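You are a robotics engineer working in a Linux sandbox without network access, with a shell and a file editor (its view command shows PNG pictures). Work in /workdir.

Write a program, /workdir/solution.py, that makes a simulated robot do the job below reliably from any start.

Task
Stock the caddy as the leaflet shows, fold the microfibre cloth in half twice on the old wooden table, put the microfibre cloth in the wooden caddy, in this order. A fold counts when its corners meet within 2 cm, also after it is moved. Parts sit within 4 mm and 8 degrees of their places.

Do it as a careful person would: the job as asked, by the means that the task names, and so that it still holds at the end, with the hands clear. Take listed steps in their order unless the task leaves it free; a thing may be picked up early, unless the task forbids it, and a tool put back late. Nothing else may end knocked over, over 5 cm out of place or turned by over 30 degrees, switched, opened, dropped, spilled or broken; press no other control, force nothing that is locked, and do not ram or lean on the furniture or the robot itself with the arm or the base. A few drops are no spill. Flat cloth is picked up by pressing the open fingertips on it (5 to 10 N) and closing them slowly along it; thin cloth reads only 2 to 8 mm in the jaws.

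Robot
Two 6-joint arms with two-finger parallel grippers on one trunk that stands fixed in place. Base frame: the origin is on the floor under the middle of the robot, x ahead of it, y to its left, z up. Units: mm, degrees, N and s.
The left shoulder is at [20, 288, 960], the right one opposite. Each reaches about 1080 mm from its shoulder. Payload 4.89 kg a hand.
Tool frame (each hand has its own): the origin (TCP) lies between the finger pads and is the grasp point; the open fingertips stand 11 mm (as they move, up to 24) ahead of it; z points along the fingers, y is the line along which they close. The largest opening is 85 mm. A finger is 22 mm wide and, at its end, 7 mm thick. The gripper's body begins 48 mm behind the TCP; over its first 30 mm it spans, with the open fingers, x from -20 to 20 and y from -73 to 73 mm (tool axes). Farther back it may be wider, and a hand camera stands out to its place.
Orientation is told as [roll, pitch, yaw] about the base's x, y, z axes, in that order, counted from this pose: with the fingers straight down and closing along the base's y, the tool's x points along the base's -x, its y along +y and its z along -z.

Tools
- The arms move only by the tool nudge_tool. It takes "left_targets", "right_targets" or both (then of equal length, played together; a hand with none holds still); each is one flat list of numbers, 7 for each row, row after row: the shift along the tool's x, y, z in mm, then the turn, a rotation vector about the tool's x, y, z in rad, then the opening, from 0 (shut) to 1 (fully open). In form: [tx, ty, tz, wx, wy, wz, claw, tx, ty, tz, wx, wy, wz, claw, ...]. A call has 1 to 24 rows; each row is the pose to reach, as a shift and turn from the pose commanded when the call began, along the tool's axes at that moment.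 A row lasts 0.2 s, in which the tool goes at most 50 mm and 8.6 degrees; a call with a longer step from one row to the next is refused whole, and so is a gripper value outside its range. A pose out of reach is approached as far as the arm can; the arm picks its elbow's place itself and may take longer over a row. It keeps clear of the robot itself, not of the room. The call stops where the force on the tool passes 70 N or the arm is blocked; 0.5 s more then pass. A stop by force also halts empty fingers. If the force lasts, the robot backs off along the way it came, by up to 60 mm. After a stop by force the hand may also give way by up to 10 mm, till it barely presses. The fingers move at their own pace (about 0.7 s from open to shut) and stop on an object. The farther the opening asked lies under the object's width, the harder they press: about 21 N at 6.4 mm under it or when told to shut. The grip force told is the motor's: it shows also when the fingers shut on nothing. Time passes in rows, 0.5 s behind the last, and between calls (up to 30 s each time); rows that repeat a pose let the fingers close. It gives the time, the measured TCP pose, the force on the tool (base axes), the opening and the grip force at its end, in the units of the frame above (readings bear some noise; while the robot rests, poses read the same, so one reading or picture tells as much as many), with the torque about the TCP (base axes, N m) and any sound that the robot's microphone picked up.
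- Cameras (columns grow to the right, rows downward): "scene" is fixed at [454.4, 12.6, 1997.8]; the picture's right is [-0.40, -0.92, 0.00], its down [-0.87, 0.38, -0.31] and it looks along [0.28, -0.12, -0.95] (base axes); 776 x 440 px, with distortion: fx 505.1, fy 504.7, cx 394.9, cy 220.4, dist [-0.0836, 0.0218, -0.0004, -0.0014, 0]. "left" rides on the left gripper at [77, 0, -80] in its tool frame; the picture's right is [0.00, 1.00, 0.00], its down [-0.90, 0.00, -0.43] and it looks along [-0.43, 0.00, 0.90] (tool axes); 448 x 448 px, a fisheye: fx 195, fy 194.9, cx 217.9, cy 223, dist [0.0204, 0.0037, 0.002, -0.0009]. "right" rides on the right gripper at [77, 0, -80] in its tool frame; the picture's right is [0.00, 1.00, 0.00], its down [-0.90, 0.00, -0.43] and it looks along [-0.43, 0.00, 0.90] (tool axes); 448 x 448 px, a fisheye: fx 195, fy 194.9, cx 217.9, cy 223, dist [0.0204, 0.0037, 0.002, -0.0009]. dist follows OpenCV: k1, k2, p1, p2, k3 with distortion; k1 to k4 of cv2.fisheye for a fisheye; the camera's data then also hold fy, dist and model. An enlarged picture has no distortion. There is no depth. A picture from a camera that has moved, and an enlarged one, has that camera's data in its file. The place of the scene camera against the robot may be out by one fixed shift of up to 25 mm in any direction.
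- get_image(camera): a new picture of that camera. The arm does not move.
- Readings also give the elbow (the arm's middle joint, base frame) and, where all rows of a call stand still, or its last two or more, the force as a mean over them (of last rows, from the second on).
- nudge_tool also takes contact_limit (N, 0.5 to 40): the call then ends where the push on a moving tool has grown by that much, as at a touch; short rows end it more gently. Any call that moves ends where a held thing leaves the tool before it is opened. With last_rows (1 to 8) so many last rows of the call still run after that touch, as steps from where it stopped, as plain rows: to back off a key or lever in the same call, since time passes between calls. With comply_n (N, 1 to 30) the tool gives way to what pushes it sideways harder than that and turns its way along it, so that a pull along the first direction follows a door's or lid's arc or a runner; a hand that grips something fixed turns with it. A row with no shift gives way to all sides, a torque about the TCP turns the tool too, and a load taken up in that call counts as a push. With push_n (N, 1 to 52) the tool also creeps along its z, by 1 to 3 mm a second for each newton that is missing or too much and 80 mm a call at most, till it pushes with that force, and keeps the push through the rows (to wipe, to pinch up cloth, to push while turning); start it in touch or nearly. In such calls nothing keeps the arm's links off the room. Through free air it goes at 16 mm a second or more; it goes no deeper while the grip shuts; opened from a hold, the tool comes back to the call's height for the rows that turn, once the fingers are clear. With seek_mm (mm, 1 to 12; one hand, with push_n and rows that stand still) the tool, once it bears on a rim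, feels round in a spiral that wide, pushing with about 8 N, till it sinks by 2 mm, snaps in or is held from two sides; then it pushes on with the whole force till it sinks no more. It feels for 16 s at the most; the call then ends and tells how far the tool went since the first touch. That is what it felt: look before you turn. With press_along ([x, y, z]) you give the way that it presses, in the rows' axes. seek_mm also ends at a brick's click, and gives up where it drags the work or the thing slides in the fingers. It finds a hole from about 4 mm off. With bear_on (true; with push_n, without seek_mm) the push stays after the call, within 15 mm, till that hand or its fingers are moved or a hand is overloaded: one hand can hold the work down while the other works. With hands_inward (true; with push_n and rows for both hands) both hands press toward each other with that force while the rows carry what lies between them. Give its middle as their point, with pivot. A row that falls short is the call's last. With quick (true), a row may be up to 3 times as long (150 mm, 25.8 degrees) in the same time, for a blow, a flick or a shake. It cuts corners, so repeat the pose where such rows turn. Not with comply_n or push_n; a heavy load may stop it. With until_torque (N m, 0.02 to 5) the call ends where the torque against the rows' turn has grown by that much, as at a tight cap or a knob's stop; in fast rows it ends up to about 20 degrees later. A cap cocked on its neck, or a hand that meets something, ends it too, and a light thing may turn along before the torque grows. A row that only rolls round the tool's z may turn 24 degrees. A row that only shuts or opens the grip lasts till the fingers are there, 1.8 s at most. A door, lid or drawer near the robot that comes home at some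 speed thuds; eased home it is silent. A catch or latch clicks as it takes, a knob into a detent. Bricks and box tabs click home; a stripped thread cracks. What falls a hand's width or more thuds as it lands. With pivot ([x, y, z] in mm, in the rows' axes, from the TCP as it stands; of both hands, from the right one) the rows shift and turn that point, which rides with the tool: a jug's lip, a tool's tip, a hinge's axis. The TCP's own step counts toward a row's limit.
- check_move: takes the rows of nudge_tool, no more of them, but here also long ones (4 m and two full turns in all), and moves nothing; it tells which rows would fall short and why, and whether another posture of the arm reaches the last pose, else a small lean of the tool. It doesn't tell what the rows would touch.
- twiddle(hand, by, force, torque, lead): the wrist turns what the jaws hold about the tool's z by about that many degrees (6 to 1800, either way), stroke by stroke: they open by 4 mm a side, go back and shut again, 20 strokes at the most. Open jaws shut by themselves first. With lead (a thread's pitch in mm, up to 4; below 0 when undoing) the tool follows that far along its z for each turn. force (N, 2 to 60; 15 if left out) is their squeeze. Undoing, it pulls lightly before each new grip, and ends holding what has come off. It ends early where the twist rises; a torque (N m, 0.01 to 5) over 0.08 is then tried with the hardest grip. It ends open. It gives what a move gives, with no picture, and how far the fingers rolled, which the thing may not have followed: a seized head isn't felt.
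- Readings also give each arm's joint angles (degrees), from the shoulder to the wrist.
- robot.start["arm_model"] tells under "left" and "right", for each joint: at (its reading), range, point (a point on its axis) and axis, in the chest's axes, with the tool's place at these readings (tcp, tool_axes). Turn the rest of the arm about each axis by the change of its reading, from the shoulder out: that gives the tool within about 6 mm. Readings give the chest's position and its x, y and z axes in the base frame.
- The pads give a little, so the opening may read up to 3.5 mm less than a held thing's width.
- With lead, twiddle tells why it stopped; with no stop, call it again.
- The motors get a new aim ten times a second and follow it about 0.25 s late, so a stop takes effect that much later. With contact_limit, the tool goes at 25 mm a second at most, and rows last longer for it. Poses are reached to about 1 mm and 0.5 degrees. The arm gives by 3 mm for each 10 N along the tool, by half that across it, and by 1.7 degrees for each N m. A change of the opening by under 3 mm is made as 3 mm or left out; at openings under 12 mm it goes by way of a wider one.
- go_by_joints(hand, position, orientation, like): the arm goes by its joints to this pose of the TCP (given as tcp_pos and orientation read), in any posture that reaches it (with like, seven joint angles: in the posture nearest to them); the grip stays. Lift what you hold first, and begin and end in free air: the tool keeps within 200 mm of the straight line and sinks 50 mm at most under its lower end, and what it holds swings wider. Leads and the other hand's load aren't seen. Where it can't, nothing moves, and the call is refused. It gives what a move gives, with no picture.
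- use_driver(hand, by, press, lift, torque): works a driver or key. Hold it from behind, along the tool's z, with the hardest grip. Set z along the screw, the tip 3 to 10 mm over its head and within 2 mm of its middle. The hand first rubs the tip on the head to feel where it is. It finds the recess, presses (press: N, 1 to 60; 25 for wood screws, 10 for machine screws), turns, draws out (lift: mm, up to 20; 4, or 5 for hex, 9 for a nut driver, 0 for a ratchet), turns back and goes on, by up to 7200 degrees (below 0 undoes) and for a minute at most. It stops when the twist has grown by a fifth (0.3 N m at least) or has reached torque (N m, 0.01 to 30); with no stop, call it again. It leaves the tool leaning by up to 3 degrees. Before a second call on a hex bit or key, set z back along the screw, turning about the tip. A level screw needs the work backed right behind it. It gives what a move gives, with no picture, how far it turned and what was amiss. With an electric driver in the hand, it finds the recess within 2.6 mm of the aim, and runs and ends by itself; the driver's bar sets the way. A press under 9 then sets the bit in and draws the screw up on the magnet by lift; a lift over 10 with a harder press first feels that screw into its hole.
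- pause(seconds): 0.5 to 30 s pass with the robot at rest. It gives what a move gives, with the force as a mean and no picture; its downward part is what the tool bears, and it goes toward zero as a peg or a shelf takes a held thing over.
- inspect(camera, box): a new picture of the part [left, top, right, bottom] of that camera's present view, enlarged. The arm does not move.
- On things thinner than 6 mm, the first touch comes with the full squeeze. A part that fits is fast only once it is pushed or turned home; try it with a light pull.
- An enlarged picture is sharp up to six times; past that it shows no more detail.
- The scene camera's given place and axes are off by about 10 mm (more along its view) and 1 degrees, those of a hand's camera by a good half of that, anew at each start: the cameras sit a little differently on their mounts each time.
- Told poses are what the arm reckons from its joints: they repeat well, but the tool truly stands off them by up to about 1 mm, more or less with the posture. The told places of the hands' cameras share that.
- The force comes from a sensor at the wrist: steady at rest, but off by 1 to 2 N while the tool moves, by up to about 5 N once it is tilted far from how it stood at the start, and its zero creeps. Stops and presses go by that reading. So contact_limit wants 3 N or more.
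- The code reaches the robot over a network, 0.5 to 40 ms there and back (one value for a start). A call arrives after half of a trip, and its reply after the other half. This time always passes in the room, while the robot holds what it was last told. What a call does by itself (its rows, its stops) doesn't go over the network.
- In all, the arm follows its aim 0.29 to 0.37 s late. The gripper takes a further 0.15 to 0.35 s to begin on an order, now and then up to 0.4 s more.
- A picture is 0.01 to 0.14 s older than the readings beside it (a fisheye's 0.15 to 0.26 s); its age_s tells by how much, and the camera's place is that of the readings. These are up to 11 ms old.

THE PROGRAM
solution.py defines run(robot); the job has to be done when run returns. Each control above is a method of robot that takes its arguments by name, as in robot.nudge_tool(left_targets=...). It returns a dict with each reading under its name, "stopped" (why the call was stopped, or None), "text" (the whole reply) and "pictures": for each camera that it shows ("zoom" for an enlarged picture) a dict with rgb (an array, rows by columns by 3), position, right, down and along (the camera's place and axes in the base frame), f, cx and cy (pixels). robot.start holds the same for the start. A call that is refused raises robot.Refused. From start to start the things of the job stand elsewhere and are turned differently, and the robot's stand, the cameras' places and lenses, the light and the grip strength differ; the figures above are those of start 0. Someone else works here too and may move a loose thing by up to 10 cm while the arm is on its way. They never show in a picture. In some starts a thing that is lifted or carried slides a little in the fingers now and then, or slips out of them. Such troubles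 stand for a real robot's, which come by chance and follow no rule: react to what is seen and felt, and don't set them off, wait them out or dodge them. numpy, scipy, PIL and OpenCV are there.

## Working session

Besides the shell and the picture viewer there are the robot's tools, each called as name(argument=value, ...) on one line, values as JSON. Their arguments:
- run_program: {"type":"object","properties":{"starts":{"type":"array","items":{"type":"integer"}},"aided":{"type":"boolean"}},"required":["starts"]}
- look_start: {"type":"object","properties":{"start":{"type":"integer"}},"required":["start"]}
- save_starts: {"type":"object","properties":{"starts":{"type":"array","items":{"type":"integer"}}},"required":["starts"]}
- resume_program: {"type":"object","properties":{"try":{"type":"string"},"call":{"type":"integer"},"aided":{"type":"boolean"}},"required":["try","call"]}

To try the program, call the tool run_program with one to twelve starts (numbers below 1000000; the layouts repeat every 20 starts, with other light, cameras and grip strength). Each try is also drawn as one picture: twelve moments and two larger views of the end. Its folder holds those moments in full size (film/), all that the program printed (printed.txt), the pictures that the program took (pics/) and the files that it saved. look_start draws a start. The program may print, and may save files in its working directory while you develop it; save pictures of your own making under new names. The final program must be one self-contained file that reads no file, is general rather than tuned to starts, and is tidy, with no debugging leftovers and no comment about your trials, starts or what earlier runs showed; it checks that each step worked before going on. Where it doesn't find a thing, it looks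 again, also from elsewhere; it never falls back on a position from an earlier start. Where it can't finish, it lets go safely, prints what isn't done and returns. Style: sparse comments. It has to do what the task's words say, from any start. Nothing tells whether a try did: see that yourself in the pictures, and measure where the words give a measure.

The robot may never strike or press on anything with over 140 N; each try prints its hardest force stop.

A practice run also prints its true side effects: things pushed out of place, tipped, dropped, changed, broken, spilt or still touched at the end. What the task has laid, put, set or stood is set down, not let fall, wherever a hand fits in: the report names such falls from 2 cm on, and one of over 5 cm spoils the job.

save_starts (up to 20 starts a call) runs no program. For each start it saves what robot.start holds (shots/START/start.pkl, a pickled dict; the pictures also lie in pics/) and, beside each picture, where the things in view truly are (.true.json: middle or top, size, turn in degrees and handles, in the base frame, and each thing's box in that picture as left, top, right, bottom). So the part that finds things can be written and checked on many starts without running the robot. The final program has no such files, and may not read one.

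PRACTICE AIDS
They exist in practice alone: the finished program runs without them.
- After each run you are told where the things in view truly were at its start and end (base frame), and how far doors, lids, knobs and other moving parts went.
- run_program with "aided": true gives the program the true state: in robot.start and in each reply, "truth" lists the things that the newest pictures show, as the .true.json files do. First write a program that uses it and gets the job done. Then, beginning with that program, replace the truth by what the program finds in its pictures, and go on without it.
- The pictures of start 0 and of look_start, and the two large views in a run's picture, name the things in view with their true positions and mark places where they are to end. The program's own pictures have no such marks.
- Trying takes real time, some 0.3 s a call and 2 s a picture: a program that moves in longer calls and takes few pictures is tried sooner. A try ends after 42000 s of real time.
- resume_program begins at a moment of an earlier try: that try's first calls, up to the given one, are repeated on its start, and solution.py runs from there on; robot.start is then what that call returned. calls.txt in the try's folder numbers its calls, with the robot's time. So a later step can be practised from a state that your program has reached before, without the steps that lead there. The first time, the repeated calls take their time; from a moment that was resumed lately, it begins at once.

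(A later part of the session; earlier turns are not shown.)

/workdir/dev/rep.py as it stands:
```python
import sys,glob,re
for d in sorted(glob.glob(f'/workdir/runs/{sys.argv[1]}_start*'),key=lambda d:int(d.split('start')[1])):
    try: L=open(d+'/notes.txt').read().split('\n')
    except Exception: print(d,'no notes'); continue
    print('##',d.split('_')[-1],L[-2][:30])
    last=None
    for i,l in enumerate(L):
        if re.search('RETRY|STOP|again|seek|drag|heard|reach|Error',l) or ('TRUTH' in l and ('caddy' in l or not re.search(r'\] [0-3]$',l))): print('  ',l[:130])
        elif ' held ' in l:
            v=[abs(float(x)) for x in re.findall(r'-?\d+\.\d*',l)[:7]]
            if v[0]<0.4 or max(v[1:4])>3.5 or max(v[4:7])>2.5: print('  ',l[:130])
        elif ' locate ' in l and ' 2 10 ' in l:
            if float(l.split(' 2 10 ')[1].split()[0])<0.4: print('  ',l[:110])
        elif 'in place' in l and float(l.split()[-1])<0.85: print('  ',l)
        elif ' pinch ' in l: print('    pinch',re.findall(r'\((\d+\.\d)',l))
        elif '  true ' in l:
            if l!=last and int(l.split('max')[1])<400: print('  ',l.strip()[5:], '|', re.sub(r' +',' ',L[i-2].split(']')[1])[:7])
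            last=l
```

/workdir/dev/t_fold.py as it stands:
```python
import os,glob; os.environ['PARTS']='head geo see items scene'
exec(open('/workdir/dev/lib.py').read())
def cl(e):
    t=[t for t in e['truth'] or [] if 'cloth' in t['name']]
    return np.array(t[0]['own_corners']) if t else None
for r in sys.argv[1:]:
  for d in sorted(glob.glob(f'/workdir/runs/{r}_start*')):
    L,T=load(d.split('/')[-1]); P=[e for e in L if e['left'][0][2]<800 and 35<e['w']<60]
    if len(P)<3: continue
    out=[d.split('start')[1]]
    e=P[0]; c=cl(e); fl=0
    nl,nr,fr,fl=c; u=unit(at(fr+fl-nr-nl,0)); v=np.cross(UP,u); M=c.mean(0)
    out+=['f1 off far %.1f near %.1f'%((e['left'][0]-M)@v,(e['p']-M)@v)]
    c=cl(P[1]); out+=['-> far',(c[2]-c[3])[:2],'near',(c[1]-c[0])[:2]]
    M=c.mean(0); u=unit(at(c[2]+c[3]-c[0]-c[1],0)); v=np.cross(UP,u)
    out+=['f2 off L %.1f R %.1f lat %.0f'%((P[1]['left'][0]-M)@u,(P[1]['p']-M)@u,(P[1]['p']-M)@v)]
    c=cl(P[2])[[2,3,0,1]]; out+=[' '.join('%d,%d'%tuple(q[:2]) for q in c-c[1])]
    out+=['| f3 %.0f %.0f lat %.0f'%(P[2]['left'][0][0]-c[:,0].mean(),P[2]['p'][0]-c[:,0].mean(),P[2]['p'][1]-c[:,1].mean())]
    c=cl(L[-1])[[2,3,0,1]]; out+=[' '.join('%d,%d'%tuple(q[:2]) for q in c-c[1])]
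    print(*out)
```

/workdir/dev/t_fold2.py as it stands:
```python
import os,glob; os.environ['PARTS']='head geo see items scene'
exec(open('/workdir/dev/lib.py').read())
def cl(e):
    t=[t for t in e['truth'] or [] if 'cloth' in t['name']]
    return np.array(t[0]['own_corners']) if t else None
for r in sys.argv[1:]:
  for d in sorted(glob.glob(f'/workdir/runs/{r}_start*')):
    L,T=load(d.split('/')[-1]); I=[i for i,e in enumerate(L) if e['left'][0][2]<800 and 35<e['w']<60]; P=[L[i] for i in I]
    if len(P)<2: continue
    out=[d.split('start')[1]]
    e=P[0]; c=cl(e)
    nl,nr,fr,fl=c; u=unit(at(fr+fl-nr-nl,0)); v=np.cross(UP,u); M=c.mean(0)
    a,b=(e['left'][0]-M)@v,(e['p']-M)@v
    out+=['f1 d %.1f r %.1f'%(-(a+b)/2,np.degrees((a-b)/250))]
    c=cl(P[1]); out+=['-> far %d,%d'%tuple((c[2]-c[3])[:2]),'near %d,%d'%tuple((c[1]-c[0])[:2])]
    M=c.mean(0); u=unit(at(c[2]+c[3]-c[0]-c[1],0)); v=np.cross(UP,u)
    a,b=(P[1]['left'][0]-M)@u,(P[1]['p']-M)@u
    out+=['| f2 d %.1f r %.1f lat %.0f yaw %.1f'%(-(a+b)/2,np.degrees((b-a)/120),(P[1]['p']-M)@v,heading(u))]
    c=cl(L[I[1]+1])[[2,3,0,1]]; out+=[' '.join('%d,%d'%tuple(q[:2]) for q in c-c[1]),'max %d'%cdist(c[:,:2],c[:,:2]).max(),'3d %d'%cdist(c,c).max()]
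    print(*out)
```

run_program(starts=[207,214,219,201,208,204,206,209,210,211,213,216], aided=true)

```text
start 207: the program ran to its end; ended at 513 s after 230 calls; force stops 0; side effects: none; picture: runs/023_start207/film.png
truly, at the start (base frame, mm): wooden caddy middle [748.0, -131.0, 765.0], turned -89.0 degrees; orange screw jar middle [688.0, -296.0, 780.0], turned 10.0 degrees; green grease tub middle [828.0, -351.0, 776.0], turned 2.0 degrees; blue cleaner can middle [762.0, -304.0, 806.0], turned -98.0 degrees; yellow oil bottle middle [910.0, -367.0, 801.0], turned -10.0 degrees; small black torch middle [855.0, -276.0, 809.0], turned -133.0 degrees; red round brush middle [769.0, -367.0, 803.0], turned -93.0 degrees; microfibre cloth middle [753.0, 187.0, 753.0], its own corners [[569.0, 336.0, 754.0], [604.0, 15.0, 753.0], [926.0, 43.0, 754.0], [891.0, 365.0, 753.0]], 100% lying open; old wooden table top [940.0, 200.0, 750.0], turned -90.0 degrees; wooden caddy top [694.0, -132.0, 756.0], turned -89.0 degrees
truly, at the end (base frame, mm): wooden caddy middle [748.0, -131.0, 765.0], turned -89.0 degrees; orange screw jar middle [870.0, -185.0, 786.0], turned 26.0 degrees; green grease tub middle [868.0, -69.0, 782.0], turned 24.0 degrees; blue cleaner can middle [825.0, -129.0, 812.0], turned -113.0 degrees; yellow oil bottle middle [819.0, -206.0, 807.0], turned -19.0 degrees; small black torch middle [885.0, -126.0, 815.0], turned -117.0 degrees; red round brush middle [815.0, -53.0, 809.0], turned -161.0 degrees; microfibre cloth middle [678.0, 195.0, 762.0], its own corners [[589.0, 122.0, 762.0], [599.0, 118.0, 771.0], [601.0, 117.0, 753.0], [596.0, 125.0, 758.0]], 27% lying open; old wooden table top [940.0,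 200.0, 750.0], turned -90.0 degrees; wooden caddy top [694.0, -132.0, 756.0], turned -89.0 degrees; vice jaw middle [540.0, 680.0, 820.0], slid to 0.0 (shut 0.0, open 80.0); vice screw bar middle [465.0, 680.0, 796.0], turned to 0.0 degrees (shut 0.0, open 200.0)
truly, parts that move: vice jaw slides from 0 (shut) to 80 (open) mm: 0 at the start, 0 to 0 on the way, 0 at the end; vice screw bar turns from 0 (shut) to 200 (open) degrees: 0 at the start, 0 to 0 on the way, 0 at the end
Stopped at putting the cloth in the caddy: the cloth lay out of reach. Not done: putting the cloth in the caddy
601,117,753 596,125,758 589,122,762 599,118,771 max13

start 214: the program ran to its end; ended at 495 s after 224 calls; force stops 0; side effects: none; picture: runs/023_start214/film.png
truly, at the start (base frame, mm): wooden caddy middle [731.0, -183.0, 765.0], turned -88.0 degrees; orange screw jar middle [677.0, -357.0, 780.0], turned 96.0 degrees; green grease tub middle [589.0, -339.0, 776.0], turned -100.0 degrees; blue cleaner can middle [585.0, -440.0, 806.0], turned -61.0 degrees; yellow oil bottle middle [835.0, -401.0, 801.0], turned -178.0 degrees; small black torch middle [1026.0, -309.0, 809.0], turned 103.0 degrees; red round brush middle [744.0, -370.0, 803.0], turned -79.0 degrees; microfibre cloth middle [796.0, 116.0, 753.0], its own corners [[600.0, 249.0, 754.0], [663.0, -68.0, 753.0], [981.0, -12.0, 754.0], [918.0, 305.0, 753.0]], 100% lying open; old wooden table top [940.0, 150.0, 750.0], turned -90.0 degrees; wooden caddy top [677.0, -185.0, 756.0], turned -88.0 degrees
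truly, at the end (base frame, mm): wooden caddy middle [731.0, -183.0, 765.0], turned -88.0 degrees; orange screw jar middle [855.0, -236.0, 786.0], turned 96.0 degrees; green grease tub middle [851.0, -121.0, 782.0], turned -100.0 degrees; blue cleaner can middle [807.0, -180.0, 812.0], turned -61.0 degrees; yellow oil bottle middle [804.0, -256.0, 807.0], turned 174.0 degrees; small black torch middle [870.0, -177.0, 815.0], turned 179.0 degrees; red round brush middle [798.0, -104.0, 809.0], turned 138.0 degrees; microfibre cloth middle [679.0, 196.0, 762.0], its own corners [[589.0, 123.0, 762.0], [598.0, 121.0, 771.0], [601.0, 118.0, 753.0], [596.0, 124.0, 758.0]], 27% lying open; old wooden table top [940.0, 150.0, 750.0], turned -90.0 degrees; wooden caddy top [677.0, -185.0, 756.0], turned -88.0 degrees; vice jaw middle [540.0, 630.0, 820.0], slid to 0.0 (shut 0.0, open 80.0); vice screw bar middle [465.0, 630.0, 796.0], turned to 0.0 degrees (shut 0.0, open 200.0)
truly, parts that move: vice jaw slides from 0 (shut) to 80 (open) mm: 0 at the start, 0 to 0 on the way, 0 at the end; vice screw bar turns from 0 (shut) to 200 (open) degrees: 0 at the start, 0 to 0 on the way, 0 at the end
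Stopped at putting the cloth in the caddy: the cloth lay out of reach. Not done: putting the cloth in the caddy
601,118,753 596,124,758 589,123,762 598,121,771 max13

start 219: the program ran to its end; ended at 525 s after 236 calls; force stops 0; side effects: none; picture: runs/023_start219/film.png
truly, at the start (base frame, mm): wooden caddy middle [762.0, -96.0, 765.0], turned -91.0 degrees; orange screw jar middle [629.0, -278.0, 780.0], turned -50.0 degrees; green grease tub middle [830.0, -306.0, 776.0], turned -79.0 degrees; blue cleaner can middle [987.0, -277.0, 806.0], turned 95.0 degrees; yellow oil bottle middle [896.0, -319.0, 801.0], turned -89.0 degrees; small black torch middle [913.0, -247.0, 809.0], turned -14.0 degrees; red round brush middle [756.0, -322.0, 803.0], turned -90.0 degrees; microfibre cloth middle [772.0, 272.0, 753.0], its own corners [[642.0, 469.0, 754.0], [579.0, 152.0, 753.0], [895.0, 83.0, 754.0], [958.0, 400.0, 753.0]], 100% lying open; old wooden table top [940.0, 250.0, 750.0], turned -90.0 degrees; wooden caddy top [707.0, -95.0, 756.0], turned -91.0 degrees
truly, at the end (base frame, mm): wooden caddy middle [762.0, -96.0, 765.0], turned -91.0 degrees; orange screw jar middle [880.0, -157.0, 786.0], turned -64.0 degrees; green grease tub middle [884.0, -41.0, 782.0], turned -79.0 degrees; blue cleaner can middle [839.0, -98.0, 812.0], turned 96.0 degrees; yellow oil bottle middle [830.0, -174.0, 807.0], turned -172.0 degrees; small black torch middle [900.0, -98.0, 815.0], turned -22.0 degrees; red round brush middle [833.0, -22.0, 809.0], turned -166.0 degrees; microfibre cloth middle [676.0, 196.0, 761.0], its own corners [[586.0, 122.0, 761.0], [594.0, 124.0, 770.0], [600.0, 117.0, 753.0], [592.0, 126.0, 757.0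]], 27% lying open; old wooden table top [940.0, 250.0, 750.0], turned -90.0 degrees; wooden caddy top [707.0, -95.0, 756.0], turned -91.0 degrees; vice jaw middle [540.0, 730.0, 820.0], slid to 0.0 (shut 0.0, open 80.0); vice screw bar middle [465.0, 730.0, 796.0], turned to 0.0 degrees (shut 0.0, open 200.0)
truly, parts that move: vice jaw slides from 0 (shut) to 80 (open) mm: 0 at the start, 0 to 0 on the way, 0 at the end; vice screw bar turns from 0 (shut) to 200 (open) degrees: 0 at the start, 0 to 0 on the way, 0 at the end
Stopped at putting the cloth in the caddy: the cloth lay out of reach. Not done: putting the cloth in the caddy
600,117,753 592,126,757 586,122,761 594,124,770 max14

start 201: the program ran to its end; ended at 405 s after 187 calls; force stops 0; side effects: none; picture: runs/023_start201/film.png
truly, at the start (base frame, mm): wooden caddy middle [698.0, -45.0, 765.0], turned -90.0 degrees; orange screw jar middle [534.0, -260.0, 780.0], turned -48.0 degrees; green grease tub middle [734.0, -195.0, 776.0], turned 138.0 degrees; blue cleaner can middle [920.0, -193.0, 806.0], turned 117.0 degrees; yellow oil bottle middle [842.0, -247.0, 801.0], turned -49.0 degrees; small black torch middle [916.0, -115.0, 809.0], turned 91.0 degrees; red round brush middle [605.0, -225.0, 803.0], turned -70.0 degrees; microfibre cloth middle [760.0, 253.0, 753.0], its own corners [[575.0, 400.0, 754.0], [613.0, 79.0, 753.0], [934.0, 111.0, 754.0], [896.0, 432.0, 753.0]], 100% lying open; old wooden table top [890.0, 300.0, 750.0], turned -90.0 degrees; wooden caddy top [643.0, -45.0, 756.0], turned -90.0 degrees
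truly, at the end (base frame, mm): wooden caddy middle [698.0, -45.0, 765.0], turned -90.0 degrees; orange screw jar middle [819.0, -104.0, 786.0], turned -48.0 degrees; green grease tub middle [820.0, 13.0, 782.0], turned 138.0 degrees; blue cleaner can middle [774.0, -46.0, 812.0], turned 132.0 degrees; yellow oil bottle middle [768.0, -121.0, 807.0], turned -86.0 degrees; small black torch middle [835.0, -44.0, 815.0], turned 84.0 degrees; red round brush middle [767.0, 30.0, 809.0], turned -138.0 degrees; microfibre cloth middle [641.0, -43.0, 768.0], its own corners [[558.0, -124.0, 769.0], [573.0, -122.0, 777.0], [557.0, -116.0, 759.0], [562.0, -125.0, 764.0]], 27% lying open; old wooden table top [890.0, 300.0, 750.0], turned -90.0 degrees; wooden caddy top [644.0, -45.0, 756.0], turned -90.0 degrees; vice jaw middle [490.0, 780.0, 820.0], slid to 0.0 (shut 0.0, open 80.0); vice screw bar middle [415.0, 780.0, 796.0], turned to 0.0 degrees (shut 0.0, open 200.0)
truly, parts that move: vice jaw slides from 0 (shut) to 80 (open) mm: 0 at the start, 0 to 0 on the way, 0 at the end; vice screw bar turns from 0 (shut) to 200 (open) degrees: 0 at the start, 0 to 0 on the way, 0 at the end
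Done: the caddy is stocked, and the cloth lies in it, folded twice.
557,-116,759 562,-125,764 558,-124,769 573,-122,777 max17

start 208: the program ran to its end; ended at 421 s after 184 calls; force stops 0; side effects: none; picture: runs/023_start208/film.png
truly, at the start (base frame, mm): wooden caddy middle [687.0, -43.0, 765.0], turned -90.0 degrees; orange screw jar middle [584.0, -208.0, 780.0], turned 5.0 degrees; green grease tub middle [775.0, -261.0, 776.0], turned -66.0 degrees; blue cleaner can middle [899.0, -132.0, 806.0], turned -12.0 degrees; yellow oil bottle middle [995.0, -226.0, 801.0], turned -85.0 degrees; small black torch middle [900.0, -206.0, 809.0], turned -12.0 degrees; red round brush middle [700.0, -234.0, 803.0], turned -113.0 degrees; microfibre cloth middle [721.0, 296.0, 753.0], its own corners [[572.0, 480.0, 754.0], [540.0, 158.0, 753.0], [860.0, 119.0, 754.0], [893.0, 441.0, 753.0]], 100% lying open; old wooden table top [890.0, 300.0, 750.0], turned -90.0 degrees; wooden caddy top [633.0, -42.0, 756.0], turned -90.0 degrees
truly, at the end (base frame, mm): wooden caddy middle [687.0, -43.0, 765.0], turned -90.0 degrees; orange screw jar middle [807.0, -100.0, 786.0], turned 5.0 degrees; green grease tub middle [809.0, 15.0, 782.0], turned -65.0 degrees; blue cleaner can middle [763.0, -42.0, 812.0], turned -12.0 degrees; yellow oil bottle middle [755.0, -119.0, 807.0], turned -123.0 degrees; small black torch middle [824.0, -42.0, 815.0], turned -12.0 degrees; red round brush middle [756.0, 34.0, 809.0], turned 179.0 degrees; microfibre cloth middle [636.0, -35.0, 768.0], its own corners [[552.0, -113.0, 767.0], [560.0, -117.0, 776.0], [568.0, -119.0, 759.0], [558.0, -108.0, 763.0]], 27% lying open; old wooden table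 top [890.0, 300.0, 750.0], turned -90.0 degrees; wooden caddy top [633.0, -42.0, 756.0], turned -90.0 degrees; vice jaw middle [490.0, 780.0, 820.0], slid to 0.0 (shut 0.0, open 80.0); vice screw bar middle [415.0, 780.0, 796.0], turned to 0.0 degrees (shut 0.0, open 200.0)
truly, parts that move: vice jaw slides from 0 (shut) to 80 (open) mm: 0 at the start, 0 to 0 on the way, 0 at the end; vice screw bar turns from 0 (shut) to 200 (open) degrees: 0 at the start, 0 to 0 on the way, 0 at the end
Done: the caddy is stocked, and the cloth lies in it, folded twice.
568,-119,759 558,-108,763 552,-113,767 560,-117,776 max17

start 204: the program ran to its end; ended at 416 s after 186 calls; force stops 0; side effects: none; picture: runs/023_start204/film.png
truly, at the start (base frame, mm): wooden caddy middle [690.0, -135.0, 765.0], turned -87.0 degrees; orange screw jar middle [495.0, -327.0, 780.0], turned 145.0 degrees; green grease tub middle [587.0, -296.0, 776.0], turned -70.0 degrees; blue cleaner can middle [974.0, -210.0, 806.0], turned -67.0 degrees; yellow oil bottle middle [783.0, -374.0, 801.0], turned -39.0 degrees; small black torch middle [868.0, -293.0, 809.0], turned 1.0 degrees; red round brush middle [705.0, -288.0, 803.0], turned -92.0 degrees; microfibre cloth middle [668.0, 205.0, 753.0], its own corners [[465.0, 327.0, 754.0], [546.0, 14.0, 753.0], [860.0, 88.0, 754.0], [779.0, 401.0, 753.0]], 100% lying open; old wooden table top [840.0, 200.0, 750.0], turned -90.0 degrees; wooden caddy top [636.0, -138.0, 756.0], turned -87.0 degrees
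truly, at the end (base frame, mm): wooden caddy middle [690.0, -135.0, 765.0], turned -87.0 degrees; orange screw jar middle [812.0, -187.0, 786.0], turned 145.0 degrees; green grease tub middle [809.0, -71.0, 782.0], turned -70.0 degrees; blue cleaner can middle [766.0, -130.0, 812.0], turned -59.0 degrees; yellow oil bottle middle [762.0, -207.0, 807.0], turned -76.0 degrees; small black torch middle [827.0, -127.0, 815.0], turned 1.0 degrees; red round brush middle [755.0, -55.0, 809.0], turned 180.0 degrees; microfibre cloth middle [635.0, -136.0, 768.0], its own corners [[554.0, -219.0, 770.0], [572.0, -217.0, 777.0], [560.0, -218.0, 759.0], [560.0, -224.0, 765.0]], 27% lying open; old wooden table top [840.0, 200.0, 750.0], turned -90.0 degrees; wooden caddy top [636.0, -138.0, 756.0], turned -87.0 degrees; vice jaw middle [440.0, 680.0, 820.0], slid to 0.0 (shut 0.0, open 80.0); vice screw bar middle [365.0, 680.0, 796.0], turned to 0.0 degrees (shut 0.0, open 200.0); tumbler middle [750.0, 550.0, 796.0], turned -90.0 degrees
truly, parts that move: vice jaw slides from 0 (shut) to 80 (open) mm: 0 at the start, 0 to 0 on the way, 0 at the end; vice screw bar turns from 0 (shut) to 200 (open) degrees: 0 at the start, 0 to 0 on the way, 0 at the end
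Done: the caddy is stocked, and the cloth lies in it, folded twice.
560,-218,759 560,-224,765 554,-219,770 572,-217,777 max18

start 206: the program ran to its end; ended at 439 s after 191 calls; force stops 0; side effects: none; picture: runs/023_start206/film.png
truly, at the start (base frame, mm): wooden caddy middle [722.0, -184.0, 765.0], turned -87.0 degrees; orange screw jar middle [534.0, -348.0, 780.0], turned 60.0 degrees; green grease tub middle [743.0, -342.0, 776.0], turned -72.0 degrees; blue cleaner can middle [561.0, -428.0, 806.0], turned -101.0 degrees; yellow oil bottle middle [938.0, -328.0, 801.0], turned 58.0 degrees; small black torch middle [796.0, -415.0, 809.0], turned -5.0 degrees; red round brush middle [677.0, -394.0, 803.0], turned -95.0 degrees; microfibre cloth middle [721.0, 116.0, 753.0], its own corners [[570.0, 298.0, 754.0], [543.0, -24.0, 753.0], [863.0, -59.0, 754.0], [892.0, 264.0, 753.0]], 100% lying open; old wooden table top [890.0, 150.0, 750.0], turned -90.0 degrees; wooden caddy top [668.0, -186.0, 756.0], turned -87.0 degrees
truly, at the end (base frame, mm): wooden caddy middle [722.0, -184.0, 765.0], turned -87.0 degrees; orange screw jar middle [845.0, -236.0, 786.0], turned 59.0 degrees; green grease tub middle [842.0, -119.0, 782.0], turned -73.0 degrees; blue cleaner can middle [797.0, -179.0, 812.0], turned -104.0 degrees; yellow oil bottle middle [794.0, -256.0, 807.0], turned 103.0 degrees; small black torch middle [859.0, -176.0, 815.0], turned -5.0 degrees; red round brush middle [787.0, -104.0, 809.0], turned -170.0 degrees; microfibre cloth middle [670.0, -181.0, 768.0], its own corners [[586.0, -259.0, 768.0], [594.0, -263.0, 776.0], [600.0, -266.0, 759.0], [591.0, -254.0, 763.0]], 27% lying open; old wooden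 table top [890.0, 150.0, 750.0], turned -90.0 degrees; wooden caddy top [668.0, -186.0, 756.0], turned -87.0 degrees; vice jaw middle [490.0, 630.0, 820.0], slid to 0.0 (shut 0.0, open 80.0); vice screw bar middle [415.0, 630.0, 796.0], turned to 0.0 degrees (shut 0.0, open 200.0); leaflet middle [1054.0, -37.0, 883.0], turned -92.0 degrees
truly, parts that move: vice jaw slides from 0 (shut) to 80 (open) mm: 0 at the start, 0 to 0 on the way, 0 at the end; vice screw bar turns from 0 (shut) to 200 (open) degrees: 0 at the start, 0 to 0 on the way, 0 at the end
Done: the caddy is stocked, and the cloth lies in it, folded twice.
600,-266,759 591,-254,763 586,-259,768 594,-263,776 max15

start 209: the program ran to its end; ended at 432 s after 193 calls; force stops 0; side effects: none; picture: runs/023_start209/film.png
truly, at the start (base frame, mm): wooden caddy middle [632.0, -157.0, 765.0], turned -90.0 degrees; orange screw jar middle [569.0, -312.0, 780.0], turned -98.0 degrees; green grease tub middle [712.0, -386.0, 776.0], turned 70.0 degrees; blue cleaner can middle [868.0, -179.0, 806.0], turned 130.0 degrees; yellow oil bottle middle [847.0, -265.0, 801.0], turned -93.0 degrees; small black torch middle [488.0, -312.0, 809.0], turned 94.0 degrees; red round brush middle [657.0, -316.0, 803.0], turned -118.0 degrees; microfibre cloth middle [659.0, 183.0, 753.0], its own corners [[518.0, 373.0, 754.0], [473.0, 52.0, 753.0], [792.0, 1.0, 754.0], [837.0, 322.0, 753.0]], 100% lying open; old wooden table top [840.0, 200.0, 750.0], turned -90.0 degrees; wooden caddy top [578.0, -157.0, 756.0], turned -90.0 degrees
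truly, at the end (base frame, mm): wooden caddy middle [633.0, -157.0, 765.0], turned -90.0 degrees; orange screw jar middle [754.0, -216.0, 786.0], turned -99.0 degrees; green grease tub middle [756.0, -100.0, 782.0], turned 69.0 degrees; blue cleaner can middle [709.0, -157.0, 812.0], turned 131.0 degrees; yellow oil bottle middle [703.0, -234.0, 807.0], turned -131.0 degrees; small black torch middle [771.0, -157.0, 815.0], turned 94.0 degrees; red round brush middle [702.0, -82.0, 809.0], turned 160.0 degrees; microfibre cloth middle [578.0, -151.0, 768.0], its own corners [[492.0, -228.0, 768.0], [502.0, -231.0, 776.0], [504.0, -231.0, 759.0], [501.0, -227.0, 764.0]], 26% lying open; old wooden table top [840.0, 200.0, 750.0], turned -90.0 degrees; wooden caddy top [579.0, -157.0, 756.0], turned -90.0 degrees; vice jaw middle [440.0, 680.0, 820.0], slid to 0.0 (shut 0.0, open 80.0); vice screw bar middle [365.0, 680.0, 796.0], turned to 0.0 degrees (shut 0.0, open 200.0); tumbler middle [750.0, 550.0, 796.0], turned -90.0 degrees
truly, parts that move: vice jaw slides from 0 (shut) to 80 (open) mm: 0 at the start, 0 to 0 on the way, 0 at the end; vice screw bar turns from 0 (shut) to 200 (open) degrees: 0 at the start, 0 to 0 on the way, 0 at the end
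Done: the caddy is stocked, and the cloth lies in it, folded twice.
504,-231,759 501,-227,764 492,-228,768 502,-231,776 max12

start 210: the program ran to its end; ended at 402 s after 188 calls; force stops 0; side effects: none; picture: runs/023_start210/film.png
truly, at the start (base frame, mm): wooden caddy middle [647.0, -142.0, 765.0], turned -94.0 degrees; orange screw jar middle [500.0, -357.0, 780.0], turned 4.0 degrees; green grease tub middle [593.0, -309.0, 776.0], turned -87.0 degrees; blue cleaner can middle [942.0, -284.0, 806.0], turned -117.0 degrees; yellow oil bottle middle [750.0, -327.0, 801.0], turned -107.0 degrees; small black torch middle [821.0, -343.0, 809.0], turned 50.0 degrees; red round brush middle [695.0, -335.0, 803.0], turned -109.0 degrees; microfibre cloth middle [701.0, 159.0, 753.0], its own corners [[510.0, 300.0, 754.0], [561.0, -20.0, 753.0], [880.0, 24.0, 754.0], [831.0, 343.0, 753.0]], 100% lying open; old wooden table top [840.0, 200.0, 750.0], turned -90.0 degrees; wooden caddy top [593.0, -138.0, 756.0], turned -94.0 degrees
truly, at the end (base frame, mm): wooden caddy middle [647.0, -142.0, 765.0], turned -94.0 degrees; orange screw jar middle [762.0, -207.0, 786.0], turned 3.0 degrees; green grease tub middle [772.0, -92.0, 782.0], turned -87.0 degrees; blue cleaner can middle [722.0, -147.0, 812.0], turned -117.0 degrees; yellow oil bottle middle [711.0, -222.0, 807.0], turned -78.0 degrees; small black torch middle [784.0, -149.0, 815.0], turned 50.0 degrees; red round brush middle [720.0, -71.0, 809.0], turned 180.0 degrees; microfibre cloth middle [595.0, -133.0, 768.0], its own corners [[505.0, -211.0, 768.0], [516.0, -211.0, 776.0], [513.0, -201.0, 759.0], [510.0, -201.0, 764.0]], 27% lying open; old wooden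 table top [840.0, 200.0, 750.0], turned -90.0 degrees; wooden caddy top [593.0, -138.0, 756.0], turned -94.0 degrees; vice jaw middle [440.0, 680.0, 820.0], slid to 0.0 (shut 0.0, open 80.0); vice screw bar middle [365.0, 680.0, 796.0], turned to 0.0 degrees (shut 0.0, open 200.0); tumbler middle [750.0, 550.0, 796.0], turned -90.0 degrees
truly, parts that move: vice jaw slides from 0 (shut) to 80 (open) mm: 0 at the start, 0 to 0 on the way, 0 at the end; vice screw bar turns from 0 (shut) to 200 (open) degrees: 0 at the start, 0 to 0 on the way, 0 at the end
Done: the caddy is stocked, and the cloth lies in it, folded twice.
513,-201,759 510,-201,764 505,-211,768 516,-211,776 max12

start 211: the program ran to its end; ended at 439 s after 202 calls; force stops 0; side effects: none; picture: runs/023_start211/film.png
truly, at the start (base frame, mm): wooden caddy middle [634.0, -137.0, 765.0], turned -91.0 degrees; orange screw jar middle [497.0, -357.0, 780.0], turned -84.0 degrees; green grease tub middle [939.0, -339.0, 776.0], turned 121.0 degrees; blue cleaner can middle [583.0, -302.0, 806.0], turned 85.0 degrees; yellow oil bottle middle [909.0, -257.0, 801.0], turned 168.0 degrees; small black torch middle [702.0, -299.0, 809.0], turned 6.0 degrees; red round brush middle [758.0, -348.0, 803.0], turned -66.0 degrees; microfibre cloth middle [666.0, 176.0, 753.0], its own corners [[497.0, 341.0, 754.0], [502.0, 18.0, 753.0], [825.0, 17.0, 754.0], [820.0, 340.0, 753.0]], 100% lying open; old wooden table top [840.0, 200.0, 750.0], turned -90.0 degrees; wooden caddy top [580.0, -136.0, 756.0], turned -91.0 degrees
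truly, at the end (base frame, mm): wooden caddy middle [634.0, -137.0, 765.0], turned -92.0 degrees; orange screw jar middle [753.0, -200.0, 786.0], turned -84.0 degrees; green grease tub middle [757.0, -83.0, 782.0], turned 119.0 degrees; blue cleaner can middle [709.0, -140.0, 812.0], turned 85.0 degrees; yellow oil bottle middle [701.0, -216.0, 807.0], turned -116.0 degrees; small black torch middle [771.0, -141.0, 815.0], turned 6.0 degrees; red round brush middle [705.0, -64.0, 809.0], turned -147.0 degrees; microfibre cloth middle [582.0, -131.0, 768.0], its own corners [[494.0, -209.0, 768.0], [504.0, -207.0, 777.0], [504.0, -203.0, 759.0], [502.0, -206.0, 764.0]], 26% lying open; old wooden table top [840.0, 200.0, 750.0], turned -90.0 degrees; wooden caddy top [580.0, -136.0, 756.0], turned -92.0 degrees; vice jaw middle [440.0, 680.0, 820.0], slid to 0.0 (shut 0.0, open 80.0); vice screw bar middle [365.0, 680.0, 796.0], turned to 0.0 degrees (shut 0.0, open 200.0); tumbler middle [750.0, 550.0, 796.0], turned -90.0 degrees
truly, parts that move: vice jaw slides from 0 (shut) to 80 (open) mm: 0 at the start, 0 to 0 on the way, 0 at the end; vice screw bar turns from 0 (shut) to 200 (open) degrees: 0 at the start, 0 to 0 on the way, 0 at the end
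Done: the caddy is stocked, and the cloth lies in it, folded twice.
504,-203,759 502,-206,764 494,-209,768 504,-207,777 max11

start 213: the program ran to its end; ended at 422 s after 186 calls; force stops 0; side effects: none; picture: runs/023_start213/film.png
truly, at the start (base frame, mm): wooden caddy middle [654.0, -130.0, 765.0], turned -90.0 degrees; orange screw jar middle [509.0, -343.0, 780.0], turned 2.0 degrees; green grease tub middle [760.0, -347.0, 776.0], turned 58.0 degrees; blue cleaner can middle [664.0, -295.0, 806.0], turned 161.0 degrees; yellow oil bottle middle [577.0, -340.0, 801.0], turned -41.0 degrees; small black torch middle [907.0, -299.0, 809.0], turned -162.0 degrees; red round brush middle [679.0, -384.0, 803.0], turned -102.0 degrees; microfibre cloth middle [670.0, 184.0, 753.0], its own corners [[496.0, 345.0, 754.0], [510.0, 22.0, 753.0], [833.0, 29.0, 754.0], [820.0, 352.0, 753.0]], 100% lying open; old wooden table top [840.0, 200.0, 750.0], turned -90.0 degrees; wooden caddy top [600.0, -130.0, 756.0], turned -90.0 degrees
truly, at the end (base frame, mm): wooden caddy middle [654.0, -130.0, 765.0], turned -90.0 degrees; orange screw jar middle [774.0, -187.0, 786.0], turned 2.0 degrees; green grease tub middle [775.0, -72.0, 782.0], turned 58.0 degrees; blue cleaner can middle [729.0, -129.0, 812.0], turned 176.0 degrees; yellow oil bottle middle [723.0, -205.0, 807.0], turned -78.0 degrees; small black torch middle [791.0, -127.0, 815.0], turned -163.0 degrees; red round brush middle [722.0, -53.0, 809.0], turned 175.0 degrees; microfibre cloth middle [597.0, -124.0, 768.0], its own corners [[513.0, -203.0, 769.0], [521.0, -205.0, 777.0], [521.0, -204.0, 759.0], [516.0, -197.0, 764.0]], 27% lying open; old wooden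 table top [840.0, 200.0, 750.0], turned -90.0 degrees; wooden caddy top [600.0, -130.0, 756.0], turned -90.0 degrees; vice jaw middle [440.0, 680.0, 820.0], slid to 0.0 (shut 0.0, open 80.0); vice screw bar middle [365.0, 680.0, 796.0], turned to 0.0 degrees (shut 0.0, open 200.0); tumbler middle [750.0, 550.0, 796.0], turned -90.0 degrees; leaflet middle [1025.0, 27.0, 883.0], turned -96.0 degrees
truly, parts that move: vice jaw slides from 0 (shut) to 80 (open) mm: 0 at the start, 0 to 0 on the way, 0 at the end; vice screw bar turns from 0 (shut) to 200 (open) degrees: 0 at the start, 0 to 0 on the way, 0 at the end
Done: the caddy is stocked, and the cloth lies in it, folded twice.
521,-204,759 516,-197,764 513,-203,769 521,-205,777 max9

start 216: the program ran to its end; ended at 413 s after 185 calls; force stops 0; side effects: none; picture: runs/023_start216/film.png
truly, at the start (base frame, mm): wooden caddy middle [661.0, -150.0, 765.0], turned -94.0 degrees; orange screw jar middle [581.0, -357.0, 780.0], turned 7.0 degrees; green grease tub middle [903.0, -285.0, 776.0], turned -139.0 degrees; blue cleaner can middle [691.0, -308.0, 806.0], turned -76.0 degrees; yellow oil bottle middle [719.0, -369.0, 801.0], turned 156.0 degrees; small black torch middle [779.0, -333.0, 809.0], turned 12.0 degrees; red round brush middle [584.0, -294.0, 803.0], turned -80.0 degrees; microfibre cloth middle [663.0, 172.0, 753.0], its own corners [[496.0, 340.0, 754.0], [497.0, 16.0, 753.0], [820.0, 11.0, 754.0], [819.0, 335.0, 753.0]], 100% lying open; old wooden table top [840.0, 200.0, 750.0], turned -90.0 degrees; wooden caddy top [607.0, -146.0, 756.0], turned -94.0 degrees
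truly, at the end (base frame, mm): wooden caddy middle [661.0, -150.0, 765.0], turned -94.0 degrees; orange screw jar middle [778.0, -216.0, 786.0], turned 0.0 degrees; green grease tub middle [787.0, -101.0, 782.0], turned -139.0 degrees; blue cleaner can middle [738.0, -156.0, 812.0], turned -60.0 degrees; yellow oil bottle middle [724.0, -230.0, 807.0], turned 111.0 degrees; small black torch middle [798.0, -159.0, 815.0], turned 11.0 degrees; red round brush middle [736.0, -78.0, 809.0], turned -155.0 degrees; microfibre cloth middle [607.0, -142.0, 768.0], its own corners [[519.0, -219.0, 768.0], [525.0, -218.0, 776.0], [531.0, -220.0, 759.0], [525.0, -210.0, 764.0]], 27% lying open; old wooden table top [840.0, 200.0, 750.0], turned -90.0 degrees; wooden caddy top [607.0, -146.0, 756.0], turned -94.0 degrees; vice jaw middle [440.0, 680.0, 820.0], slid to 0.0 (shut 0.0, open 80.0); vice screw bar middle [365.0, 680.0, 796.0], turned to 0.0 degrees (shut 0.0, open 200.0); tumbler middle [750.0, 550.0, 796.0], turned -90.0 degrees
truly, parts that move: vice jaw slides from 0 (shut) to 80 (open) mm: 0 at the start, 0 to 0 on the way, 0 at the end; vice screw bar turns from 0 (shut) to 200 (open) degrees: 0 at the start, 0 to 0 on the way, 0 at the end
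Done: the caddy is stocked, and the cloth lies in it, folded twice.
531,-220,759 525,-210,764 519,-219,768 525,-218,776 max12
```

```bash
cd /workdir; python dev/rep.py 023 | grep -vE '^ +[0-9]+,|pinch' | cut -c1-130; tail -32 runs/023_start207/notes.txt | cut -c1-130
```

```text
## start201 187   405 cpu 34.90
## start204 186   416 cpu 39.32
   113   255 held 0.74 [ 3.  -0.4 24.7] [-0.4 -0.3  0. ] [ 701.3 -169.1  804.7] tilt 0.20 err [ 3.3 -1.1 -7.3] 0
   116   264 held 0.79 [ 2.5 -1.5 -3.8] [-0.  0.  0.] [753.9 -56.1 856.5] tilt 0.10 err [ 0.9 -1.1 -4.5] 0
   119   271 again [0.2 0.4 0.1] [3.3, 0.1, 1.3]
## start206 191   439 cpu 43.27
    63   150 held 0.78 [ 1.1  0.6 20.1] [0. 0. 0.] [ 679.8 -319.5  806.7] tilt 0.00 err [-0.2 -0.5  0.7] 0
## start207 230   513 cpu 50.56
   118   270 held 0.73 [-1.7 -0.4  9.3] [-0.9  0.1 -0. ] [ 769.9 -237.7  844.9] tilt 0.20 err [ 0.9  0.3 -3.1] 0
   169   392 drag left [658.2 249.8 788.5] [-1.2  3.7  0. ]
   176   407 RETRY the cloth lay out of reach
   178   410 drag left [668.6 251.  788.5] [-0.4  3.2  0. ]
   185   425 RETRY the cloth lay out of reach
   187   428 drag left [698.4 253.2 788.5] [0.5 1.3 0. ]
   194   442 RETRY the cloth lay out of reach
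   196   445 drag left [704.1 252.8 788.5] [0.5 1.1 0. ]
   203   460 RETRY the cloth lay out of reach
   205   463 drag left [671.9 254.  788.5] [-0.1  1.1  0. ]
   212   479 RETRY the cloth lay out of reach
   214   481 drag left [653.  255.6 788.5] [-0.2  0.4  0. ]
   221   496 RETRY the cloth lay out of reach
   223   499 drag left [644.8 256.2 788.5] [-0.5  1.   0. ]
   230   513 RETRY the cloth lay out of reach
## start208 184   421 cpu 30.37
## start209 193   432 cpu 51.88
    54   133 again [0.1 0.3 0.1] [-0.8, 0.1, 5.5]
    98   218 held 0.76 [ 0.6  1.6 14.8] [ 0.1 -0.7  0. ] [ 622.  -283.3  821.2] tilt 0.00 err [ 1.  -0.3  1.2] 1
## start210 188   402 cpu 34.25
    51   117 again [ 0.  0. -0.] [-0.6, -0.7, 4.5]
   119   251 held 0.84 [-2.7 -0.3 21. ] [-0.4 -0.2  0. ] [722.7 -72.9 833.1] tilt 0.20 err [ 1.7 -0.9 -1.9] 0
## start211 202   439 cpu 41.57
    95   211 again [-0.3  0.2  0.2] [1.1, 2.7, 3.7]
## start213 186   422 cpu 44.91
   117   269 held 0.58 [-1.7 -1.2  3.8] [2.5 0.  0. ] [721.6 -53.4 850.2] tilt 1.40 err [-0.4  0.6 -2.8] 0
## start214 224   495 cpu 44.18
   120   271 again [ 0.2  0.3 -0.2] [-0.7, 0.5, 4.4]
   163   380 drag left [669.  248.2 788.5] [-0.8  5.4  0. ]
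   170   395 RETRY the cloth lay out of reach
   172   398 drag left [637.7 256.  788.5] [-1.1  1.8  0. ]
   179   412 RETRY the cloth lay out of reach
   181   414 drag left [645.8 255.8 788.5] [-0.5  0.9  0. ]
   188   428 RETRY the cloth lay out of reach
   190   431 drag left [628.4 253.1 788.5] [-0.8  0.9  0. ]
   197   444 RETRY the cloth lay out of reach
   199   447 drag left [685.7 253.7 788.5] [0.1 0.7 0. ]
   206   462 RETRY the cloth lay out of reach
   208   464 drag left [634.8 257.1 788.5] [-0.8  1.2  0. ]
   215   478 RETRY the cloth lay out of reach
   217   481 drag left [645.7 256.1 788.5] [-0.4  0.8  0. ]
   224   495 RETRY the cloth lay out of reach
## start216 185   413 cpu 46.06
## start219 236   524 cpu 45.86
    99   230 again [-0.2  0.2 24. ] [-0.1, 0.3, 1.8]
   100   236    STOP stopped in row 2 (right hand): it sank and bears again, or is held from two sides; the commanded pose is now 
   100   236 seek [ 1.6 -0.   0.2] [0.2, 0.0, 0.8]
   131   298 drag left [730.6 165.  775.5] [-11.1 -32.2   0. ]
   138   315 RETRY the cloth lay out of reach
   175   405 drag left [636.9 251.7 788.5] [-2.8  4.1  0. ]
   182   419 RETRY the cloth lay out of reach
   184   422 drag left [652.6 253.7 788.5] [-1.1  2.8  0. ]
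   191   436 RETRY the cloth lay out of reach
   193   439 drag left [624.6 251.5 788.5] [-1.6  1.7  0. ]
   200   453 RETRY the cloth lay out of reach
   202   456 drag left [734.  178.  788.5] [ 0.7 -0.2  0. ]
   209   472 RETRY the cloth lay out of reach
   211   474 drag left [638.9 257.8 788.5] [-0.1  0.1  0. ]
   218   488 RETRY the cloth lay out of reach
   220   491 drag left [733.6 184.5 788.5] [ 0.8 -0.1  0. ]
   227   507 RETRY the cloth lay out of reach
   229   510 drag left [704.  252.8 788.5] [0.2 0.3 0. ]
   236   524 RETRY the cloth lay out of reach
185   425 RETRY the cloth lay out of reach
187   428 caddy 0.74 [ 746.7 -129.3    1.2  779. ] err [-1.3  1.7  0.2]
187   428 cloth 1.00 [675.  194.4 758. ] -4.26 [154.1 165.9 162.3 156.9] 1.06 
        seen 600,277 589,124 755,107 756,270 
        true 601,117,753 596,124,758 589,122,762 598,117,771 max13
187   428 drag left [698.4 253.2 788.5] [0.5 1.3 0. ]
194   442 RETRY the cloth lay out of reach
196   445 caddy 0.75 [ 746.5 -129.7    1.2  779. ] err [-1.5  1.3  0.2]
196   445 cloth 1.00 [674.9 194.4 758. ] -4.04 [153.8 166.2 163.  157.1] 1.06 
        seen 600,277 589,123 754,107 757,270 
        true 601,117,753 596,124,758 589,122,762 598,117,771 max13
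196   445 drag left [704.1 252.8 788.5] [0.5 1.1 0. ]
203   460 RETRY the cloth lay out of reach
205   463 caddy 0.75 [ 746.5 -130.     1.2  779. ] err [-1.5  1.   0.2]
205   463 cloth 1.00 [675.4 194.5 758. ] -4.03 [153.8 166.8 162.4 157.1] 1.06 
        seen 600,277 589,123 755,108 757,270 
        true 601,117,753 596,124,758 589,122,762 599,117,771 max13
205   463 drag left [671.9 254.  788.5] [-0.1  1.1  0. ]
212   479 RETRY the cloth lay out of reach
214   481 caddy 0.74 [ 746.9 -129.6    1.1  779. ] err [-1.1  1.4  0.1]
214   481 cloth 1.00 [675.7 195.1 758. ] -3.97 [154.3 166.3 162.8 156.6] 1.07 
        seen 600,278 590,124 756,108 757,271 
        true 601,117,753 596,125,758 589,122,762 599,118,771 max13
214   481 drag left [653.  255.6 788.5] [-0.2  0.4  0. ]
221   496 RETRY the cloth lay out of reach
223   499 caddy 0.74 [ 746.8 -129.8    1.2  779. ] err [-1.2  1.2  0.2]
223   499 cloth 1.00 [675.6 194.7 758. ] -4.16 [154.1 167.8 161.9 156.9] 1.06 
        seen 600,277 589,124 756,108 757,270 
        true 601,117,753 596,125,758 589,122,762 599,118,771 max13
223   499 drag left [644.8 256.2 788.5] [-0.5  1.   0. ]
230   513 RETRY the cloth lay out of reach
230   513 cpu 50.56
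```

```bash
cd /workdir && python dev/t_fold2.py 023 | cut -c1-200; python dev/t_fold.py 023 | sed 's/f1 off.*| f3/f3/'
```

```text
201 f1 d 6.6 r 0.4 -> far 8,8 near 8,6 | f2 d 5.7 r 1.2 lat 17 yaw -0.2 4,4 0,0 -5,2 5,6 max 10 3d 18
204 f1 d 7.8 r 0.3 -> far 10,12 near 10,5 | f2 d 9.3 r 0.1 lat 15 yaw -0.8 1,6 0,0 -7,4 13,5 max 20 3d 21
206 f1 d 4.5 r 0.4 -> far 4,-4 near 5,1 | f2 d 4.1 r -0.7 lat 17 yaw -0.4 7,-11 0,0 -6,-2 2,-8 max 15 3d 18
207 f1 d 3.8 r 0.1 -> far 7,-1 near 8,-2 | f2 d 4.8 r -0.2 lat 18 yaw -0.3 5,-8 0,0 -6,-3 3,-8 max 12 3d 18
208 f1 d 4.2 r 0.4 -> far 5,-3 near 6,0 | f2 d 4.2 r -0.3 lat 18 yaw -0.4 8,-10 0,0 -7,-3 2,-7 max 16 3d 18
209 f1 d 5.7 r 0.2 -> far 9,3 near 9,1 | f2 d 3.7 r 0.3 lat 18 yaw -0.2 5,-6 0,0 -8,-2 1,-4 max 13 3d 18
210 f1 d 6.1 r 0.4 -> far 7,3 near 7,5 | f2 d 5.6 r 0.6 lat 16 yaw -0.2 3,0 0,0 -3,-12 7,-10 max 13 3d 20
211 f1 d 6.9 r 0.1 -> far 8,7 near 9,5 | f2 d 5.3 r 0.9 lat 17 yaw -0.4 2,3 0,0 -5,-6 4,-3 max 11 3d 19
213 f1 d 5.0 r 0.3 -> far 6,-1 near 7,1 | f2 d 5.0 r -0.1 lat 17 yaw -0.4 7,-8 0,0 -6,-3 3,-5 max 13 3d 18
214 f1 d 5.4 r 0.4 -> far 8,0 near 9,-1 | f2 d 3.8 r -0.4 lat 18 yaw -0.6 5,-6 0,0 -6,-1 3,-5 max 12 3d 18
216 f1 d 4.6 r 0.6 -> far 2,-5 near 3,3 | f2 d 2.9 r -0.3 lat 18 yaw 0.4 9,-10 0,0 -5,-8 1,-8 max 14 3d 18
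219 f1 d 5.2 r 0.6 -> far 4,-1 near 5,7 | f2 d 2.8 r 0.4 lat 14 yaw 0.2 9,-9 0,0 -6,-5 2,-3 max 15 3d 19
201 f3 145 142 lat 10 -5,9 0,0 -4,1 11,3
204 f3 130 140 lat 19 0,6 0,0 -6,5 12,7
206 f3 141 142 lat 9 9,-12 0,0 -5,-5 3,-9
208 f3 137 142 lat 14 10,-11 0,0 -6,-5 2,-9
209 f3 137 140 lat 11 3,-4 0,0 -9,-1 1,-4
210 f3 140 143 lat 7 3,0 0,0 -5,-10 6,-10
211 f3 139 142 lat 8 2,3 0,0 -8,-3 2,-1
213 f3 140 139 lat 10 5,-7 0,0 -3,-6 5,-8
216 f3 141 142 lat 11 6,-10 0,0 -6,-9 0,-8
```

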